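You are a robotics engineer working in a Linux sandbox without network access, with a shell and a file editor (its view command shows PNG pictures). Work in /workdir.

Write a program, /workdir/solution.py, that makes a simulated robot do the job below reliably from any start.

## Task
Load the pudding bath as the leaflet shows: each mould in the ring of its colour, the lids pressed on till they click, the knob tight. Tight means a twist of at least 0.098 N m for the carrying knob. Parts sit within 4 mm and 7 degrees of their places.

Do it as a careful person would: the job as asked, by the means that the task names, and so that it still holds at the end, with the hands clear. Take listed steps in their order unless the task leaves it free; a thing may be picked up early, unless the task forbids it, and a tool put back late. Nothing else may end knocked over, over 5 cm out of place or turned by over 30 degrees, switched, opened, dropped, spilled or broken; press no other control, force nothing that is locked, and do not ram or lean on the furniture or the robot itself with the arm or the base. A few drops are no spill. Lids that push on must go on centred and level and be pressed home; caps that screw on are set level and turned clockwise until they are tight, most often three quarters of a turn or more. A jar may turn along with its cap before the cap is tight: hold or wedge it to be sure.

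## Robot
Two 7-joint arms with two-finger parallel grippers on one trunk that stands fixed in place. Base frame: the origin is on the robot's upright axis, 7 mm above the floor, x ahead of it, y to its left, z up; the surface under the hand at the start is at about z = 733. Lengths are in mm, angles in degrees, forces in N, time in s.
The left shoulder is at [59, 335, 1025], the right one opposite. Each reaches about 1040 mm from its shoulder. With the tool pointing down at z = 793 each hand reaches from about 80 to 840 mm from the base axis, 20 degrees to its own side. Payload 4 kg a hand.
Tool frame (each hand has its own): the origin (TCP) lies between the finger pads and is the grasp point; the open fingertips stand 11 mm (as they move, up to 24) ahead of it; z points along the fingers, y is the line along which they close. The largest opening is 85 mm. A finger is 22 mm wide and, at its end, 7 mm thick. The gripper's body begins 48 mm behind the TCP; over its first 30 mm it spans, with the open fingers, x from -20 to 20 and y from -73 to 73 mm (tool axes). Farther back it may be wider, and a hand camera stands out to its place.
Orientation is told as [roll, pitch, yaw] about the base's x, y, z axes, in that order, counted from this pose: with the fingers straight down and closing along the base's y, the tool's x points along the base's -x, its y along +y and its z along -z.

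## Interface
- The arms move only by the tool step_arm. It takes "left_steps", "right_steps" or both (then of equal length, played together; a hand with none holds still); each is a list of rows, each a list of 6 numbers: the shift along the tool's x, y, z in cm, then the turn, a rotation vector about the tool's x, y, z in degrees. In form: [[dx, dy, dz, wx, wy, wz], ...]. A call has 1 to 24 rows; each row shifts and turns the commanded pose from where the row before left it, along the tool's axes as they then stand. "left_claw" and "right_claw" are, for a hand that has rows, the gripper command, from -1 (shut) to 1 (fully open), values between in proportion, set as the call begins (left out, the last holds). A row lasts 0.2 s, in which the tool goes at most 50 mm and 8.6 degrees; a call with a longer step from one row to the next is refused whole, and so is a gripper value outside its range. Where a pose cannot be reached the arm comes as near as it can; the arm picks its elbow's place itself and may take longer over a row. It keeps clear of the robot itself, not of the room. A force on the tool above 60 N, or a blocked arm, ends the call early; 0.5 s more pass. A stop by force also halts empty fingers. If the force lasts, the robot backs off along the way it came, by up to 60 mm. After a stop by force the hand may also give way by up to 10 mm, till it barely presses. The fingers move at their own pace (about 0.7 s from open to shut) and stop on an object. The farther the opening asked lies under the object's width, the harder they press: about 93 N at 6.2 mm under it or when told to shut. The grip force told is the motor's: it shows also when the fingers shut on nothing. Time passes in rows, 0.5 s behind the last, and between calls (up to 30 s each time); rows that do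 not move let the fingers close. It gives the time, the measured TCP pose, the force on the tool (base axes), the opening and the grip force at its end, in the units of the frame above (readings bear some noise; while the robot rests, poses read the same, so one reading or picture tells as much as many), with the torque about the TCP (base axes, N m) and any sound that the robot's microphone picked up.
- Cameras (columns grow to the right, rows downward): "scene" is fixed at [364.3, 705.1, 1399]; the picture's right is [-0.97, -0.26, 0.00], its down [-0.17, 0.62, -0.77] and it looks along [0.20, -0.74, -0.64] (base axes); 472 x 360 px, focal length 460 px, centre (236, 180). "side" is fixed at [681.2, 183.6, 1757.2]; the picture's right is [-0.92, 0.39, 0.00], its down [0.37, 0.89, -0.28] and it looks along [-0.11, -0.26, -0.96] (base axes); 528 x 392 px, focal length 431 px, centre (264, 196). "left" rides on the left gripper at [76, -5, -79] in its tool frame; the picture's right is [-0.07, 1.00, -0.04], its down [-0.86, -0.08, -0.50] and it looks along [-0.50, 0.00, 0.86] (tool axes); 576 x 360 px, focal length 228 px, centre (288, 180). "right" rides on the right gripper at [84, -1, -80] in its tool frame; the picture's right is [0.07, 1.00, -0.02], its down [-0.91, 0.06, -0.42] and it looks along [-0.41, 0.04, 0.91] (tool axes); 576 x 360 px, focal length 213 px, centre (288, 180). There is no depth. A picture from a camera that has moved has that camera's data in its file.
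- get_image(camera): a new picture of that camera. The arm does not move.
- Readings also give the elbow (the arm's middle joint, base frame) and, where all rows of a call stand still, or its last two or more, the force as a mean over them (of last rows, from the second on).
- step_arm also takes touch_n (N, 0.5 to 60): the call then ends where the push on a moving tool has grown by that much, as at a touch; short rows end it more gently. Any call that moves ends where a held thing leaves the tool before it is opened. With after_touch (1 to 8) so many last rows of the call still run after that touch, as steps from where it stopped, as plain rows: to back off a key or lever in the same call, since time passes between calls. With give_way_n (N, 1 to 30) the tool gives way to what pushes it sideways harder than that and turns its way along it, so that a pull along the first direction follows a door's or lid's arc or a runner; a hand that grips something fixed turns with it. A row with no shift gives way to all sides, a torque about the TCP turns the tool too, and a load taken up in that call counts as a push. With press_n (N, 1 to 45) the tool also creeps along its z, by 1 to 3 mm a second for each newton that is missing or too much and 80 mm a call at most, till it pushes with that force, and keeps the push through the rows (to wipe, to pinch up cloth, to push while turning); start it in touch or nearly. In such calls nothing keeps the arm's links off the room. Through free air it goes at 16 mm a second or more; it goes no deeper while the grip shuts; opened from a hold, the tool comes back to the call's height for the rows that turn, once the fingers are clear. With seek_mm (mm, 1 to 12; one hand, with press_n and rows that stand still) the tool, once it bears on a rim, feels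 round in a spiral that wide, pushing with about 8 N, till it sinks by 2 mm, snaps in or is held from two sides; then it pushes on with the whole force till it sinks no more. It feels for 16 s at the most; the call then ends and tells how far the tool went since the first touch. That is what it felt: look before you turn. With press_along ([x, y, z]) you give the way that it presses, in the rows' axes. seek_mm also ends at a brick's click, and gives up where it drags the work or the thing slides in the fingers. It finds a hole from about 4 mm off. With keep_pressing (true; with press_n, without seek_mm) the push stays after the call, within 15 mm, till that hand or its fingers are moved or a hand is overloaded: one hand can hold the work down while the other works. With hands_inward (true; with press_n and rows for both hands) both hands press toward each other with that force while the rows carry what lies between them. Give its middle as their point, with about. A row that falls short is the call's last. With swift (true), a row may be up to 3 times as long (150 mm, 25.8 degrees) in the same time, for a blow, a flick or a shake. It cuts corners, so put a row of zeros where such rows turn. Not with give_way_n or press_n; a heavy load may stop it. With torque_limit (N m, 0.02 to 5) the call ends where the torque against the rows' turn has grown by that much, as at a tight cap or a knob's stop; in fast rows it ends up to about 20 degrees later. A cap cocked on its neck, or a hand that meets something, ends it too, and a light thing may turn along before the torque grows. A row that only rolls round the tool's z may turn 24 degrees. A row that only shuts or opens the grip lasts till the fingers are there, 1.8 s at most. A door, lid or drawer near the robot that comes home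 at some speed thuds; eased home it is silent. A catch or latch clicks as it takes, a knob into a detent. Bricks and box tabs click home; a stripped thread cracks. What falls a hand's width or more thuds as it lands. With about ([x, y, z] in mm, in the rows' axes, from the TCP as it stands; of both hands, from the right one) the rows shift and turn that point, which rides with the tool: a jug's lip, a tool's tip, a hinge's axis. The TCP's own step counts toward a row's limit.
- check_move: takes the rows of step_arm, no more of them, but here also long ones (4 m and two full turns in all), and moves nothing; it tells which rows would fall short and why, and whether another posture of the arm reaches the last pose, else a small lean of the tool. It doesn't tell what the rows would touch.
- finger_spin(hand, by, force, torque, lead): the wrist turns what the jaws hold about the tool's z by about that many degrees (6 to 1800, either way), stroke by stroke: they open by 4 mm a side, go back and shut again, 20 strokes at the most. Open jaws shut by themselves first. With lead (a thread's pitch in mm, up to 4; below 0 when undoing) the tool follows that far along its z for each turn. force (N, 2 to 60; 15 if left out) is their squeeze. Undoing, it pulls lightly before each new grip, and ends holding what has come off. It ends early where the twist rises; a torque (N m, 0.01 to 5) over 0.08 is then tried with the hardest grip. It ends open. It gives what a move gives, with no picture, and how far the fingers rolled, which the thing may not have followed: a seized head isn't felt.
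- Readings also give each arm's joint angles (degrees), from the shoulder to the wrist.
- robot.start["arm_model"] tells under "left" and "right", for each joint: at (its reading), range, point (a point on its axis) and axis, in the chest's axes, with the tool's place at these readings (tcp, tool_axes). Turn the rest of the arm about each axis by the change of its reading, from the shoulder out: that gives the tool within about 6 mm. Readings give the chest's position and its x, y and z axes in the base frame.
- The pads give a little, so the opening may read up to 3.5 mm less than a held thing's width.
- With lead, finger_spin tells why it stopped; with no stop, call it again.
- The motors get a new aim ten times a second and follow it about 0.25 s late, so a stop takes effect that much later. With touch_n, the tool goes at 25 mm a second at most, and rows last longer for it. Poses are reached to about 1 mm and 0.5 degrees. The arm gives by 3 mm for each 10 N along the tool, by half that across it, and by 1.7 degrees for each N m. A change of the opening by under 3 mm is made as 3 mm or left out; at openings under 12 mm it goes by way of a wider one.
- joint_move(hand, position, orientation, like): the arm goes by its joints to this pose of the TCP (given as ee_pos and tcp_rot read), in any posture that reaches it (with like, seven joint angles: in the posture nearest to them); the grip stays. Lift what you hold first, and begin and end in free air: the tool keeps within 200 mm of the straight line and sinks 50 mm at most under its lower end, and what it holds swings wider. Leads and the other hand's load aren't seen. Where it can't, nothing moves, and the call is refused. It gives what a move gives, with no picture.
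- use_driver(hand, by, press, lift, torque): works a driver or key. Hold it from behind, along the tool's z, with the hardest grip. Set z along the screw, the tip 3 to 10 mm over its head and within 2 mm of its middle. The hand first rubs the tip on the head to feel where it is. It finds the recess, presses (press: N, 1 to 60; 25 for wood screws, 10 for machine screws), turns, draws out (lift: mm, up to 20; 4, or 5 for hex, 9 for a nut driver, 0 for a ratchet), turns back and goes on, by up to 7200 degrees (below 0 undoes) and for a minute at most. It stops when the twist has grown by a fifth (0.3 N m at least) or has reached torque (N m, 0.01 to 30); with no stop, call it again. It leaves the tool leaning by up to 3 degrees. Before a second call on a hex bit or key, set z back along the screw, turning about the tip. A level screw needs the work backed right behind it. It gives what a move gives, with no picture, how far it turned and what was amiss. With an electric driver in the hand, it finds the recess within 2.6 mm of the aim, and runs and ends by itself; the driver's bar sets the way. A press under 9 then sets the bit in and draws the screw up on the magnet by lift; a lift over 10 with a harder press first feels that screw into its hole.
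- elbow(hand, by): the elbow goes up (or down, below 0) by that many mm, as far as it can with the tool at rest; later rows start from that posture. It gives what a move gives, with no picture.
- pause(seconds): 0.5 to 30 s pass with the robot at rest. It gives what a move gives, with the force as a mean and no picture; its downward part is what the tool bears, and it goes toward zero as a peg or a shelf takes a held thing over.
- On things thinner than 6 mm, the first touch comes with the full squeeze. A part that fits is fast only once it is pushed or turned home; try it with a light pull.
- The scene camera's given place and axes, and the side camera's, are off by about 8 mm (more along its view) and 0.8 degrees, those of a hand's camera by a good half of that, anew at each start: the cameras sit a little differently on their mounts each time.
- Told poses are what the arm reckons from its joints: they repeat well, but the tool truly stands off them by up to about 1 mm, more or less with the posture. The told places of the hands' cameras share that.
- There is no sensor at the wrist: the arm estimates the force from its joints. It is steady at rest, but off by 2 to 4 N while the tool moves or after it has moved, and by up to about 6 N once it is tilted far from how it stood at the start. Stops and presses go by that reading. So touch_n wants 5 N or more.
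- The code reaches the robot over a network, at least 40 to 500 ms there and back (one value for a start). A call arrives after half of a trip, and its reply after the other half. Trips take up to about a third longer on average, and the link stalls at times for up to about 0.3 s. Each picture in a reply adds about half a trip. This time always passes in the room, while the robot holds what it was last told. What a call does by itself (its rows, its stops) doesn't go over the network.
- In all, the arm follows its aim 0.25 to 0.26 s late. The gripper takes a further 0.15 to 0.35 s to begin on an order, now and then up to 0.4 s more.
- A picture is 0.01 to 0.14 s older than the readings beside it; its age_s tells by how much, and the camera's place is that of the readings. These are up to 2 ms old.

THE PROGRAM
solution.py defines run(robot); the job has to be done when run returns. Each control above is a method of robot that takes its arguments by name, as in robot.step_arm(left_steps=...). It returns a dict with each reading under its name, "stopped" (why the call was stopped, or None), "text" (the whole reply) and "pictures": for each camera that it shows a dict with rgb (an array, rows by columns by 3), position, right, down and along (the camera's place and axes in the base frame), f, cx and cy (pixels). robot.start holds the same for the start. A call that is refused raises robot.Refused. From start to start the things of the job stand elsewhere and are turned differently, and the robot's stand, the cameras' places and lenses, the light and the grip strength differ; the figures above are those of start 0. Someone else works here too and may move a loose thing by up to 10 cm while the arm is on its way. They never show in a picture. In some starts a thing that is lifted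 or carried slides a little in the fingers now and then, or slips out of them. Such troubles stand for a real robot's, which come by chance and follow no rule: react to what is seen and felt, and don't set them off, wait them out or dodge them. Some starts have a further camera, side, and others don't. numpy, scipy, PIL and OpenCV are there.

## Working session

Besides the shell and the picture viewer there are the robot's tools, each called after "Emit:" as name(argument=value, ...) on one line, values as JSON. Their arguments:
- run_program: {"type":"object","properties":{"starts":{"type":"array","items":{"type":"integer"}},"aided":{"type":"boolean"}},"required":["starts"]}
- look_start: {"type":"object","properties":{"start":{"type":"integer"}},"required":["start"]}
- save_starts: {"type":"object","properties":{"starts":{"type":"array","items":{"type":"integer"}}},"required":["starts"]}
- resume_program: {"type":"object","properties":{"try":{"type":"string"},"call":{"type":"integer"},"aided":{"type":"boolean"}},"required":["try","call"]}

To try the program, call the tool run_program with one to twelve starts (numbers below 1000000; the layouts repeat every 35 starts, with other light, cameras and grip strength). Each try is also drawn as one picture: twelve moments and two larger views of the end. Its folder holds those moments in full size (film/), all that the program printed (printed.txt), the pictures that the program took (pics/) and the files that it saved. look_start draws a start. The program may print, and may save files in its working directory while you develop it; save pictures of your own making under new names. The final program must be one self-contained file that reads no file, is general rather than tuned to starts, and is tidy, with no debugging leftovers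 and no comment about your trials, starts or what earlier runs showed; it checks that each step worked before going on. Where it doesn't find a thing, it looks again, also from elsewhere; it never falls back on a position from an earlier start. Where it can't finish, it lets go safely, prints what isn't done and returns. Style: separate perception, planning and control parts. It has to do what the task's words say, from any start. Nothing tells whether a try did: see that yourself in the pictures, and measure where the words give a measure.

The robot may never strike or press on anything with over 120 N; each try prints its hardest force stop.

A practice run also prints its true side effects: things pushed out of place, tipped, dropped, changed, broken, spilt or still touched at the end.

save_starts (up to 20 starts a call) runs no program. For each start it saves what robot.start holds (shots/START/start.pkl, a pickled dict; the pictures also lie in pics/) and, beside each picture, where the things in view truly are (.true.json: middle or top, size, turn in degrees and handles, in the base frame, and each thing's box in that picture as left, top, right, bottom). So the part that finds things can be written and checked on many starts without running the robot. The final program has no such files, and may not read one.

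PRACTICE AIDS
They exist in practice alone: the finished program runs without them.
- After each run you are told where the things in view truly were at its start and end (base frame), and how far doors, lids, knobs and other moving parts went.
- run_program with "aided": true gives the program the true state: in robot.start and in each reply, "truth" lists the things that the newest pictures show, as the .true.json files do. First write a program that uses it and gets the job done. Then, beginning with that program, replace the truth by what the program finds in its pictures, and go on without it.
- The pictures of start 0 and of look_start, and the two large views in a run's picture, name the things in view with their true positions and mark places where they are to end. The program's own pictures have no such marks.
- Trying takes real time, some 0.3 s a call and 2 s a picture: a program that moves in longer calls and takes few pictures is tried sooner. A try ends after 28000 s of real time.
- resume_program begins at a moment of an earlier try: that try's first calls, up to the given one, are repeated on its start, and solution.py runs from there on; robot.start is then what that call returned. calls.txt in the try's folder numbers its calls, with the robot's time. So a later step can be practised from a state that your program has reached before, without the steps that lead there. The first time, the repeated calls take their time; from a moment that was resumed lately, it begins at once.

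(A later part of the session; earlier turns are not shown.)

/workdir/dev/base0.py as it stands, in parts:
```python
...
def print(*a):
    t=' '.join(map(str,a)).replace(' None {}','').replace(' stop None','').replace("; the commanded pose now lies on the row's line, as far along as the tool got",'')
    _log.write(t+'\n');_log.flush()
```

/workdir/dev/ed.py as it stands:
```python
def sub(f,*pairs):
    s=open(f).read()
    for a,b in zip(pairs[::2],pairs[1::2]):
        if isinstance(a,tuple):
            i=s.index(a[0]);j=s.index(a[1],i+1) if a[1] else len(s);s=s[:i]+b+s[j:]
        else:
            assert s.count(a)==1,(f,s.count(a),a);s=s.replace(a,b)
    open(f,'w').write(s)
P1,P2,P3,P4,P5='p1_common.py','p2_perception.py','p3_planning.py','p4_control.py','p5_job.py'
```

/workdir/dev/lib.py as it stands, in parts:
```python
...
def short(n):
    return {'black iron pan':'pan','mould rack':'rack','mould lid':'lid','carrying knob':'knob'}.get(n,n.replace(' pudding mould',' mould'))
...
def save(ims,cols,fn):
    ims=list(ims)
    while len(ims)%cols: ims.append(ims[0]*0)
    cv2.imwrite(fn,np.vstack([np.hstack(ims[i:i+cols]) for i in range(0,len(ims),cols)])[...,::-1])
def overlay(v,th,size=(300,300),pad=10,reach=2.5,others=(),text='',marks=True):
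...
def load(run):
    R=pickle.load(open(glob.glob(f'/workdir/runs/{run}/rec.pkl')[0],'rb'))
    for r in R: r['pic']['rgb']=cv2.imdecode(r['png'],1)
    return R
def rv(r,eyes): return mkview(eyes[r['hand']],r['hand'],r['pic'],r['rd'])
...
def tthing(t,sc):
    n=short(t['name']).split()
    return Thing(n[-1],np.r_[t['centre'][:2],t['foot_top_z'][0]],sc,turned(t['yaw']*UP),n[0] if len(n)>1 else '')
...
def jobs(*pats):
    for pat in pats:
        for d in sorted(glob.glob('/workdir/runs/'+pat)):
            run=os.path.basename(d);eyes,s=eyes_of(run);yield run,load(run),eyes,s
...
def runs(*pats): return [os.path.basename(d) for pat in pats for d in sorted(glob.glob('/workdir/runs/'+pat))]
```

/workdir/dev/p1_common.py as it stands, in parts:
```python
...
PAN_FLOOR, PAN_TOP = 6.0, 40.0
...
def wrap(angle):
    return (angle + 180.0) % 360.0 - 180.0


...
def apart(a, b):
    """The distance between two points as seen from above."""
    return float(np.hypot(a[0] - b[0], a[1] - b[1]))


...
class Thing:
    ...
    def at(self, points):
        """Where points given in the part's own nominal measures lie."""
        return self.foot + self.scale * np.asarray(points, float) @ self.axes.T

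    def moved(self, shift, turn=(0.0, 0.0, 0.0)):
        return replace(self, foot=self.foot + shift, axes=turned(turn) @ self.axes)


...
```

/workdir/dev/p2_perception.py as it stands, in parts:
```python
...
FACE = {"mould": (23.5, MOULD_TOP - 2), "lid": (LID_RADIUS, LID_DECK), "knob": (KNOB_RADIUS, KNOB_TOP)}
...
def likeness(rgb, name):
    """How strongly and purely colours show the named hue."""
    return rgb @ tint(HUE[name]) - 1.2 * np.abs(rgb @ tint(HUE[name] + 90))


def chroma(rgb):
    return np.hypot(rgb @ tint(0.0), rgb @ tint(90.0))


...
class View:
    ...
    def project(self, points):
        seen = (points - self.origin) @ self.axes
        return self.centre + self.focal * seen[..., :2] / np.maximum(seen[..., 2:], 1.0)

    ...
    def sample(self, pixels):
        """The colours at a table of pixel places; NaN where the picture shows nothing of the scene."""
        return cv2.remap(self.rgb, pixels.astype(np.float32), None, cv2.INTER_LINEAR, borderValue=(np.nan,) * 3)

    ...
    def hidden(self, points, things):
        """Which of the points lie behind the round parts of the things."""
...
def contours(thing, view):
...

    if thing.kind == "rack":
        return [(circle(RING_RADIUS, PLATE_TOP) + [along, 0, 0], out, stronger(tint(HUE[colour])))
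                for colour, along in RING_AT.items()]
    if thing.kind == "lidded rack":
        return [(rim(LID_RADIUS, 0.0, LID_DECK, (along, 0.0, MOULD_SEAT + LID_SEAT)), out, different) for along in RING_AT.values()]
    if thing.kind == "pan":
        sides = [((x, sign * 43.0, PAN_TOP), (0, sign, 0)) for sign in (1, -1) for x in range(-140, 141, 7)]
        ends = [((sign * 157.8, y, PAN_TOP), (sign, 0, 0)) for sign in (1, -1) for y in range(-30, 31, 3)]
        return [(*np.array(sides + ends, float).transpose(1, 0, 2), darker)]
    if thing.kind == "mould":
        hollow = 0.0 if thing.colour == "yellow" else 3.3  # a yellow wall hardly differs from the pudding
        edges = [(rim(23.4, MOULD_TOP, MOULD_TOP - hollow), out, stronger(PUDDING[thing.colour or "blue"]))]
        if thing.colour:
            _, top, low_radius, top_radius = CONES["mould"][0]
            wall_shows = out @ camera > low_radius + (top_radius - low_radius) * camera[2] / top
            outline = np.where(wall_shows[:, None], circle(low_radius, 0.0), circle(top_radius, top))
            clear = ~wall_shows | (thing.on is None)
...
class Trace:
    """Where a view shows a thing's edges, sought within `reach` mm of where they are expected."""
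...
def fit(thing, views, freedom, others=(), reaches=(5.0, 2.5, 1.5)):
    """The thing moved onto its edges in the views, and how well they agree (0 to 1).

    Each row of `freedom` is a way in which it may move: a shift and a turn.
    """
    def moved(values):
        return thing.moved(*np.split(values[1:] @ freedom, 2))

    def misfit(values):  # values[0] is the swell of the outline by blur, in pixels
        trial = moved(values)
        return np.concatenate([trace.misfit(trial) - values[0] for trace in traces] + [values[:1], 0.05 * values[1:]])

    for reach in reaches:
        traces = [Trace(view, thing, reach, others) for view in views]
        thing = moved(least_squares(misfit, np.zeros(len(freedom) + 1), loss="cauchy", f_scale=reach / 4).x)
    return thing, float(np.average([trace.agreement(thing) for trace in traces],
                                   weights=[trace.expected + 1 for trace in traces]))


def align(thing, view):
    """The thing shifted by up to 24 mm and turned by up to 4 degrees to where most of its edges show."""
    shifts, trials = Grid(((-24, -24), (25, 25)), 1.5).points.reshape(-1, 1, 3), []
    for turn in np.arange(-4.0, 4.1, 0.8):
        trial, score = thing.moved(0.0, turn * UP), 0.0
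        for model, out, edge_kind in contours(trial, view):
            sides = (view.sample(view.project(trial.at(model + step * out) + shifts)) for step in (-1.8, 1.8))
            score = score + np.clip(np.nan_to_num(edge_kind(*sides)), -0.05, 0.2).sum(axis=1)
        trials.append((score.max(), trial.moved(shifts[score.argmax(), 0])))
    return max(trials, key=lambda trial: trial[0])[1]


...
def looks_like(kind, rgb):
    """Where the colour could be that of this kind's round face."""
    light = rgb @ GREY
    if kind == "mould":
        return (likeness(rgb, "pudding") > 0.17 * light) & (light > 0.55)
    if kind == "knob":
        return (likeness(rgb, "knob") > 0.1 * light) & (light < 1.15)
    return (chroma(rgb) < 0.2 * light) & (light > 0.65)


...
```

View /workdir/dev/b.png

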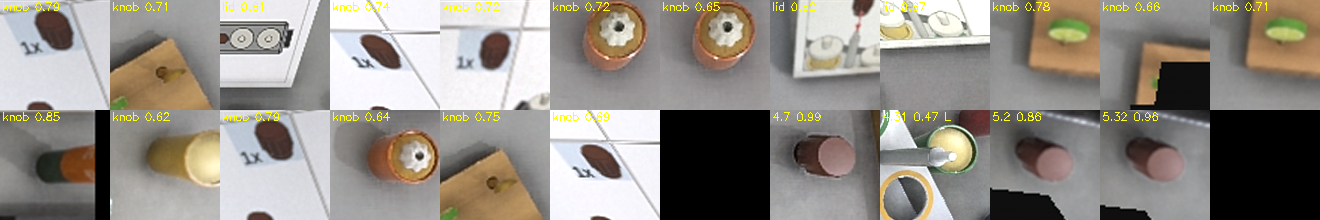

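```bash
cd /workdir/dev; cat > v3.py <<'EOF'
from lib import *
ims=[]
for run,R,eyes,s in jobs('017_start[0136]'):
    r=R[-1];v=rv(r,eyes);p=[tthing(t,s) for t in r['truth'] if short(t['name'])=='pan'][0]
    g=np.moveaxis(np.mgrid[-62:62:.62,-200:200:.62],0,-1)[...,::-1];g=np.dstack([g,np.full(g.shape[:2],40)])
    im=np.clip(np.nan_to_num(v.sample(v.project(p.at(g))))*170,0,255).astype(np.uint8)
    for y in (-47.2,-43,43,47.2,26,-26): im[int((y+62)/.62),:60:2]=(255,0,255)
    for x in (157.8,162.5,177):
        for k in(1,-1): im[:24:2,int((k*x+200)/.62)]=(255,0,255);im[96:104:2,int((k*177+200)/.62)]=(255,0,255)
    ims.append(im)
save(ims,2,'a.png')
EOF
python v3.py; sed -n '/>> set_knob\/seat:rack\/set_down/,$p' ../runs/017_start7/log.txt | grep -v " pic \|^>>" | cut -c1-130 | head -24; sed -n '/>> tighten_knob/,$p' ../runs/017_start6/log.txt | grep -v " pic \|^>>" | cut -c1-130 | tail -24
```

```text
   #290 t550 l x5 [678.2, 46.7, 902.5] h-25.0 t0.0 F [-2.8, -0.5, -1.2] Mz 0.10 gap 32.50 38.70  
  = watch_load slid 0.0 knob [678.1, 46.7, 871.1] yaw -17.2 lean 0.4 | err [0.1, -0.3, 0.1] tyaw 131 ttilt 0
   #292 t552 l x2 [677.1, 46.2, 896.5] h-25.0 t0.5 F [-0.5, -0.6, 0.5] Mz 0.09 gap 32.50 38.60  
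   #293 t554 l x4 [678.0, 46.3, 891.3] h-25.0 t0.5 F [-1.0, 0.0, 2.0] Mz 0.23 gap 32.50 39.20 {'touch_n': 6.0} 
   #294 t556 l x4 [676.9, 46.5, 886.1] h-25.0 t0.5 F [-0.3, -0.8, 1.1] Mz 0.08 gap 32.50 38.10 {'touch_n': 6.0} 
   #295 t558 l x7 [677.4, 47.0, 878.1] h-25.0 t0.5 F [-0.6, -1.0, 1.6] Mz 0.10 gap 32.50 38.90 {'touch_n': 6.0} ['stopped in row 6
   #296 t559 l x5 [677.4, 47.0, 878.1] h-25.0 t0.5 F [-0.9, -1.1, 1.4] Mz 0.10 gap 32.50 39.20 {'touch_n': 6.0} ['stopped in row 3
  = set_down -0.7
   #297 t561 l x2 [677.4, 47.0, 878.1] h-25.0 t0.5 F [-0.6, -1.2, 0.9] Mz 0.10 gap 42.50 0.10  
   #298 t563 l x5 [677.9, 47.1, 913.1] h-25.0 t0.5 F [-0.1, -1.6, -0.1] Mz 0.19 gap 42.50 0.10  
   #299 t568 l x19 [678.1, 46.8, 909.1] h105.0 t0.0 F [-1.0, -0.2, 1.4] Mz 0.07 gap 48.50 0.10  
  = measure knob [676.1, 48.2, 846.7] yaw -96.4 lean 0.0 | err [-0.9, 1.2, -0.3] tyaw 131 ttilt 0
   #301 t570 l x4 [675.9, 48.1, 903.3] h105.0 t-0.1 F [-0.6, -1.1, 1.3] Mz 0.13 gap 48.50 0.10 {'touch_n': 6.0} 
   #302 t572 l x8 [675.9, 48.1, 883.9] h105.0 t-0.0 F [-2.4, 0.0, 0.4] Mz 0.15 gap 48.50 0.10 {'touch_n': 6.0} 
   #303 t574 l x4 [676.2, 48.4, 877.4] h105.0 t-0.1 F [-2.3, 0.1, 0.2] Mz 0.19 gap 48.50 0.20 {'touch_n': 6.0} 
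   #304 t576 l x2 [676.4, 48.4, 877.5] h105.0 t-0.1 F [-2.2, 0.4, 0.3] Mz 0.21 gap 32.50 19.60  
   #305 t580 l x18 [675.7, 47.2, 877.2] h-32.9 t-0.1 F [-0.2, -4.0, 1.1] Mz 0.16 gap 32.50 20.10 {'torque_limit': 0.35} 
   #306 t585 l x17 [675.6, 48.7, 876.9] h-155.2 t-0.1 F [-3.8, 0.4, 0.6] Mz 0.19 gap 32.50 19.60 {'torque_limit': 0.35} 
   #307 t587 l x2 [675.6, 48.5, 878.5] h-155.2 t-0.1 F [-1.6, -1.6, 1.1] Mz 0.22 gap 42.80 0.10  
   #308 t591 l x18 [675.6, 47.6, 876.5] h-17.2 t-0.3 F [-1.6, -0.5, -0.1] Mz 0.16 gap 42.80 0.00  
   #309 t596 l x17 [675.8, 48.5, 876.7] h105.1 t0.0 F [-1.8, 0.3, 3.2] Mz 0.17 gap 42.80 0.00  
   #310 t597 l x2 [676.5, 48.5, 876.9] h105.1 t-0.0 F [-1.7, 2.4, 3.3] Mz 0.16 gap 32.50 18.20  
   #311 t602 l x18 [675.8, 48.9, 876.6] h-32.8 t-0.1 F [-1.4, 1.3, 1.7] Mz 0.11 gap 32.50 18.20 {'torque_limit': 0.35} 
   #312 t606 l x17 [676.1, 47.6, 876.1] h-155.1 t-0.1 F [2.2, 0.7, 0.0] Mz 0.03 gap 32.50 18.30 {'torque_limit': 0.35} 
   #349 t646 l x2 [639.4, 23.7, 857.6] h-158.5 t0.2 F [0.2, -0.7, 0.5] Mz 0.00 gap 40.00 0.00  
   #350 t650 l x18 [638.2, 23.1, 857.2] h-20.6 t0.5 F [-0.3, 0.4, 1.7] Mz -0.04 gap 40.00 0.10  
   #351 t654 l x17 [637.8, 22.6, 856.9] h101.4 t0.2 F [0.3, -0.4, 0.9] Mz 0.00 gap 40.00 0.10  
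   #352 t656 l x2 [638.6, 22.9, 857.0] h101.4 t0.2 F [0.6, -0.5, 1.2] Mz 0.01 gap 29.60 16.80  
   #353 t660 l x18 [637.9, 24.1, 856.6] h-36.2 t0.3 F [0.0, -1.2, 0.3] Mz 0.05 gap 29.60 16.80 {'torque_limit': 0.35} 
   #354 t664 l x17 [638.5, 23.4, 856.9] h-130.6 t0.0 F [-1.2, -0.4, 0.7] Mz -0.18 gap 29.60 17.60 {'torque_limit': 0.35} ['stopped
   #355 t665 l x2 [639.3, 23.5, 857.2] h-130.0 t0.1 F [0.1, 0.0, 0.7] Mz -0.08 gap 39.50 0.00  
   #356 t669 l x15 [638.5, 23.6, 857.6] h-28.4 t0.2 F [0.1, -1.1, 0.1] Mz -0.02 gap 39.50 0.10  
   #357 t670 l x2 [638.6, 23.8, 857.6] h-28.4 t0.2 F [-0.1, -0.5, 0.3] Mz -0.01 gap 29.10 21.00  
   #358 t672 l x3 [638.6, 23.8, 857.6] h-29.2 t0.2 F [0.4, 0.1, 0.1] Mz 0.12 gap 29.10 21.20  
   #359 t673 l x3 [638.6, 23.8, 857.6] h-30.1 t0.2 F [1.2, 1.0, 0.2] Mz 0.17 gap 29.10 21.20  
   #360 t674 l x3 [638.6, 23.8, 857.6] h-31.1 t0.2 F [0.3, 0.3, 0.5] Mz 0.11 gap 29.10 21.00  
   #361 t675 l x3 [638.6, 23.8, 857.6] h-32.0 t0.2 F [0.1, -0.1, 1.3] Mz 0.07 gap 29.10 21.30  
   #362 t676 l x3 [638.6, 23.8, 857.6] h-33.0 t0.2 F [-0.9, -0.7, 1.2] Mz 0.03 gap 29.10 21.10  
   #363 t678 l x3 [638.6, 23.8, 857.6] h-33.9 t0.2 F [-0.2, -0.2, 0.9] Mz 0.20 gap 29.10 21.50  
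   #364 t679 l x3 [638.7, 23.8, 857.6] h-34.9 t0.2 F [-0.3, -0.6, 0.7] Mz 0.24 gap 29.10 20.80  
   #365 t680 l x3 [638.7, 23.9, 857.6] h-35.9 t0.2 F [-0.8, 0.4, 1.3] Mz 0.27 gap 29.10 21.00  
   #366 t681 l x3 [638.8, 23.7, 857.2] h-36.7 t0.2 F [0.5, -0.1, 1.1] Mz 0.34 gap 29.10 20.30  
   #367 t683 l x2 [638.3, 23.4, 857.2] h-37.3 t0.3 F [-0.9, 0.5, 0.6] Mz -0.08 gap 39.30 0.10  
   #368 t684 l x4 [638.8, 23.3, 890.2] h-37.3 t0.3 F [0.6, -0.5, 1.0] Mz 0.00 gap 39.30 0.00  
   #369 t687 l x9 [603.2, 17.0, 911.3] h9.5 t26.0 F [0.6, 0.7, -0.7] Mz -0.06 gap 14.30 0.00  
  = measure pan [637.5, 38.8, 741.1] yaw -80.5 lean 0.0 | err [-3.5, 14.8, 0.1] tyaw -80 ttilt 0
  = measure_bath rack [640.0, 23.4, 746.7] yaw -81.9 lean 0.0 | err [0.0, -0.6, -0.3] tyaw -82 ttilt 0
   #371 t691 l x13 [399.3, 399.4, 992.2] h0.1 t0.0 F [0.5, -0.4, 0.6] Mz -0.05 gap 14.30 0.10  
```

View /workdir/dev/a.png

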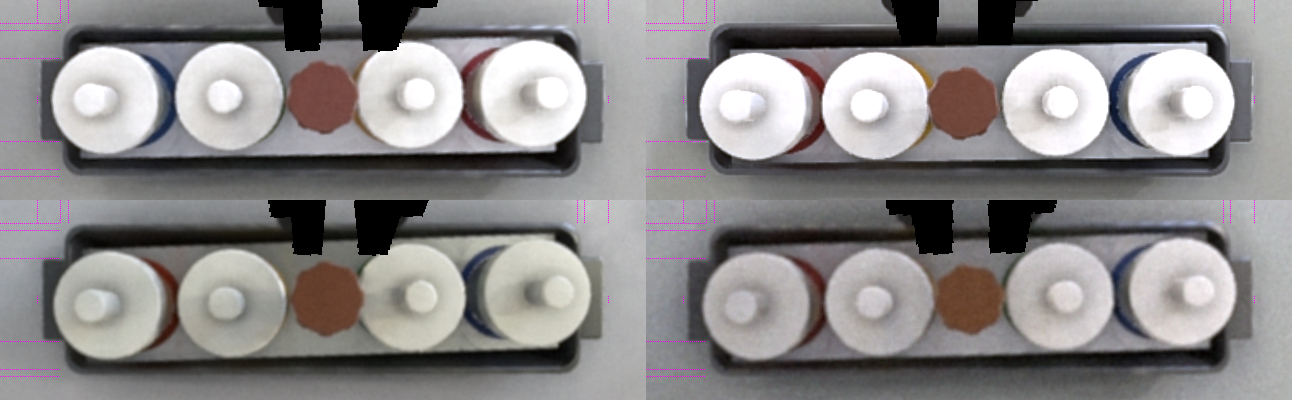

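```bash
cd /workdir/dev; cat > t12.py <<'EOF'
from lib import *
for run in runs(*sys.argv[1:]):
    R=pickle.load(open(f'/workdir/runs/{run}/rec.pkl','rb'));last=None;o=[];pan=None
    for i,r in enumerate(R):
        d={short(t['name']):t for t in r['truth']};pan=d.get('pan',pan)
        if 'rack' in d and pan and apart(d['rack']['centre'],pan['centre'])<20 and 'set_down:rack' not in r['tag']:
            x=np.r_[np.subtract(d['rack']['centre'],pan['centre'])[:2],wrap(2*(d['rack']['yaw']-pan['yaw']))/2].astype(int)
            if last is None or abs(x-last).sum()>=2 or i==len(R)-1: o.append(f"{i}:{r['tag'].split('/')[0]}{'/'+r['tag'].split('/')[-1][:8] if '/' in r['tag'] else ''} {x.tolist()}");last=x
    print(run,' '.join(o))
EOF
python t12.py '017_start[0-367]'; grep -A3 "torque_limit.*stopped" ../runs/017_start7/log.txt | cut -c1-250;  grep -B2 "torque_limit.*stopped" ../runs/017_start7/log.txt | cut -c1-120; for s in 0 1 3; do grep -c torque_limit ../runs/017_start$s/log.txt; sed -n '/torque_limit.*stopped/,$p' ../runs/017_start$s/log.txt | grep -o "Mz [-0-9.]*" | tr -d 'Mz' | tr -d '\n'; echo; done; sed -n '/>> close_mould:red$/,/>> set_knob$/p' ../runs/017_start0/log.txt | grep -E " x3 |set_down [-0-9]" | cut -c1-110 | head -24
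```

```text
017_start0 18:seat_rack [-1, -1, 0] 61:tighten_knob [-2, 1, 0] 62:check [-3, 2, -1]
017_start1 18:seat_rack [1, 0, 0] 72:check [2, 1, -1]
017_start2 18:seat_rack [0, -2, 0] 50:survey [0, -2, 0]
017_start3 18:seat_rack [0, -1, 0] 62:check [0, 1, -2]
017_start6 18:seat_rack [-1, 0, 0] 50:close_mould:green/approach [0, -1, 0] 61:tighten_knob [-2, -1, 0] 62:check [-1, 0, -2]
017_start7 18:seat_rack [-1, -1, 0] 46:close_mould:yellow/approach [0, -1, -1] 62:check [-1, -1, -1]
   #318 t628 l x17 [675.8, 46.7, 875.9] h-94.0 t0.1 F [-0.8, -0.8, -0.2] Mz 0.19 gap 32.50 18.10 {'torque_limit': 0.35} ['stopped in row 9 (left hand): the torque grew by the amount asked; the commanded pose is now the measured one']
   #319 t629 l x2 [675.8, 46.8, 876.0] h-93.9 t0.1 F [-0.8, 1.1, -0.2] Mz 0.20 gap 42.50 0.20  
   #320 t632 l x11 [675.4, 47.9, 875.2] h-25.0 t0.1 F [-2.7, 0.1, 0.5] Mz 0.04 gap 42.50 0.10  
   #321 t634 l x2 [675.4, 47.8, 875.3] h-25.1 t0.1 F [-3.4, -1.9, 0.3] Mz 0.05 gap 32.50 39.60  
   #316 t619 l x2 [675.7, 48.0, 876.5] h104.8 t0.0 F [-5.3, 0.0, 1.0] Mz 0.22 gap 32.50 18.80  
   #317 t623 l x18 [676.7, 46.9, 876.2] h-33.4 t0.0 F [-2.5, -3.4, -0.6] Mz -0.07 gap 32.50 18.70 {'torque_limit': 0.35}
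   #318 t628 l x17 [675.8, 46.7, 875.9] h-94.0 t0.1 F [-0.8, -0.8, -0.2] Mz 0.19 gap 32.50 18.10 {'torque_limit': 0.35} 
19
 -0.12 -0.06 -0.01 -0.01 0.12 0.10 0.10 0.10 0.13 0.33 0.00 -0.13 -0.06 -0.05
15
 -0.06 -0.08 -0.02 -0.05 0.00 0.09 0.08 0.10 0.34 0.07 -0.11 -0.05 -0.04
17
 0.11 0.07 0.04 0.18 0.26 0.43 0.26 0.55 0.19 0.21 0.22 0.01
  = set_down 2.0
   #166 t259 r x3 [645.8, -97.7, 835.3] h21.9 t0.0 F [-2.2, -1.8, 5.1] Mz 0.10 gap 0.00 82.20  
   #167 t260 r x3 [645.9, -97.7, 835.1] h21.8 t0.2 F [-2.7, -2.1, 8.9] Mz 0.11 gap 0.00 82.90  
   #168 t261 r x3 [646.3, -97.5, 835.1] h21.8 t0.3 F [-3.5, -2.3, 12.7] Mz 0.10 gap 0.00 82.80  
   #169 t262 r x3 [646.1, -97.6, 834.0] h21.9 t0.3 F [-3.8, -2.4, 15.6] Mz 0.12 gap 0.00 82.00  ['heard: snap'
   #170 t264 r x3 [646.3, -97.6, 833.9] h21.9 t0.4 F [-5.0, -3.0, 19.6] Mz 0.11 gap 0.00 82.60  
   #171 t265 r x3 [645.2, -97.9, 834.9] h21.9 t-0.1 F [-0.5, -0.7, -0.3] Mz 0.11 gap 0.00 73.70  
  = set_down 5.7
   #195 t299 r x3 [635.5, -35.6, 834.3] h27.3 t0.3 F [0.2, -0.9, 3.4] Mz 0.20 gap 0.00 82.70  
   #196 t300 r x3 [634.3, -36.0, 834.3] h27.3 t0.1 F [1.3, -0.5, -0.2] Mz 0.17 gap 0.00 74.20  
  = set_down 0.8
  = set_down 2.3
   #239 t361 l x3 [607.3, 119.7, 835.7] h-21.6 t0.5 F [-1.2, 1.5, 4.2] Mz -0.01 gap 0.00 83.50  
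   #240 t362 l x3 [607.6, 119.7, 835.5] h-21.7 t0.2 F [-1.3, 1.5, 8.9] Mz 0.02 gap 0.00 82.50  
   #241 t364 l x3 [607.4, 119.9, 834.5] h-21.7 t0.2 F [-2.7, 2.1, 13.0] Mz 0.02 gap 0.00 82.90  ['heard: snap'
   #242 t365 l x3 [607.4, 119.9, 834.4] h-21.6 t0.4 F [-2.5, 2.6, 16.9] Mz 0.01 gap 0.00 82.70  
   #243 t366 l x3 [606.5, 120.2, 835.3] h-21.6 t-0.1 F [-1.2, 0.6, -0.2] Mz 0.02 gap 0.00 73.80  
```

```bash
cd /workdir/dev; python - <<'EOF'
from ed import *
sub(P2,('    def moved(values):\n        return thing.moved(*np.split(values[1:]','    return thing, float(np.average'),
'''    def moved(values):
        return thing.moved(*np.split(values @ freedom, 2))

    def misfit(values):
        trial = moved(values)
        return np.concatenate([trace.misfit(trial) for trace in traces] + [0.05 * values])

    for reach in reaches:
        traces = [Trace(view, thing, reach, others) for view in views]
        thing = moved(least_squares(misfit, np.zeros(len(freedom)), loss="cauchy", f_scale=reach / 3).x)
''',
'''        ends = [((sign * 157.8, y, PAN_TOP), (sign, 0, 0)) for sign in (1, -1) for y in range(-30, 31, 3)]
        return [(*np.array(sides + ends, float)''',
'''        ends = [((sign * 157.8, y, PAN_TOP), (sign, 0, 0)) for sign in (1, -1) for y in range(-30, 31, 4)]
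        handles = [((sign * 177.0, y, PAN_TOP - 4), (sign, 0, 0)) for sign in (1, -1) for y in range(-21, 22, 3)]
        return [(*np.array(sides + ends + handles, float)''',
'def align(thing, view):','def align(thing, view, others=()):',
'''            score = score + np.clip(np.nan_to_num(edge_kind(*sides)), -0.05, 0.2).sum(axis=1)''',
'''            score = score + np.clip(np.nan_to_num(edge_kind(*sides)), -0.05, 0.2) @ ~view.hidden(trial.at(model), others)''',
'for turn in np.arange(-4.0, 4.1, 0.8):','for turn in (0.0,) if thing.kind in FACE else np.arange(-4.0, 4.1, 0.8):',
'(likeness(rgb, "knob") > 0.1 * light) & (light < 1.15)','(likeness(rgb, "knob") > 0.04 * light) & (light < 1.15) & (chroma(rgb) < 0.52)')
EOF
python t8.py '017*' '014_start0' | grep -E "knob|yellow|^[0-9]"; python -W ignore t11.py '017_start[0-367]' | grep -E "held|pan|knob|lid"; python t6.py 2>&1 | head -1
```

```text
knob far 53 0.92 [0.   0.94 1.  ] [1.9 5.9]
knob near 8 0.75 [0.   0.54 0.76] [1.2 2.4]
yellow mould far 32 1.0 [0.74 0.86 0.92] [ 1.2 10.6]
yellow mould near 11 1.0 [0.9  0.9  0.95] [0.5 1.4]
3 7
held blue mould 5 mean [-0.4 -0.3  1.   0.1] sd [0.6 0.6 0.3 0.4] agr [0.92 1.  ]
held green mould 5 mean [-0.3 -0.1  0.9  0.1] sd [0.6 0.2 0.5 0.4] agr [0.83 0.99]
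held knob 5 mean [-2.2  0.1  3.6  0. ] sd [1.4 0.7 1.3 0. ] agr [0.72 0.9 ]
held lid 20 mean [ 0.4 -0.   0.5  1.9] sd [0.6 0.7 1.1 3.2] agr [0.69 0.95]
held rack 6 mean [-0.1 -0.1  0.3 -0. ] sd [0.5 0.6 0.3 0.3] agr [1. 1.]
held red mould 6 mean [-0.8 -0.2  1.3  0. ] sd [0.7 0.5 0.5 0.5] agr [0.92 0.99]
held yellow mould 6 mean [0.6 0.1 0.1 0.7] sd [1.  0.4 0.9 0.4] agr [0.84 0.9 ]
knob on 5 mean [ 1.9 -0.1  0.1  0. ] sd [0.6 0.2 0.1 0. ] agr [0.39 0.56]
lid on 20 mean [ 0.1  0.  -0.   0. ] sd [0.4 0.6 0.  0. ] agr [0.69 0.87]
pan check 5 mean [-0.6 -0.1 -0.3 -0.1] sd [0.5 0.6 0.2 0.2] agr [0.77 0.95]
pan set_k 5 mean [-1.6 -0.2 -0.1  0.5] sd [0.6 1.5 0.1 0.2] agr [0.49 0.67]
start1 [-1.  0.] [-0.5  0.2] 0.89; start3 [-1.  0.] [-0.5 -0.8] 0.88; start12 [ 1. -5.] [-0.7 -0.2] 0.92; start14 [-1. -0.] [-0.3  0.1] 0.94; start142 [ 4. -2.] [-0.4  0. ] 0.72; start145 [-1.  0.] [-0.9 -0.5] 0.85; start150 [0. 0.] [ 0.2 -0.5] 0.81; start153 [-9.  5.] [-0.3 -0.2] 0.89; start155 [-0.  1.] [-0.2  0. ] 0.88; start159 [1. 2.] [-1.   0.3] 0.88; start17 [ -5. -11.] [-0.6 -0.5] 0.86; start4 [ 4. -9.] [-1.  -0.7] 0.84; start7 [-1. -2.] [-0.3 -1.4] 0.87; start9 [ 2. 25.] [-1.5 -0.2] 0.87; 
```

```bash
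cd /workdir/dev; cat > v4.py <<'EOF'
from lib import *
ims=[]
for run,R,eyes,s in jobs('017_start[0137]'):
    for i,r in enumerate(R):
        if re.search('set_down:knob|^tighten_knob$|approach:knob',r['tag']):
            v=rv(r,eyes);p=[tthing(t,s) for t in r['truth'] if short(t['name'])=='knob'][0];p.on=None if 'appr' in r['tag'] else 1
            v.rgb=v.rgb**.6*1.3;ims.append(overlay(v,p,(210,210),12,text=f'{run[9:]}.{i}',reach=3))
save(ims,6,'a.png')
EOF
python v4.py
```

```text
(no output)
```

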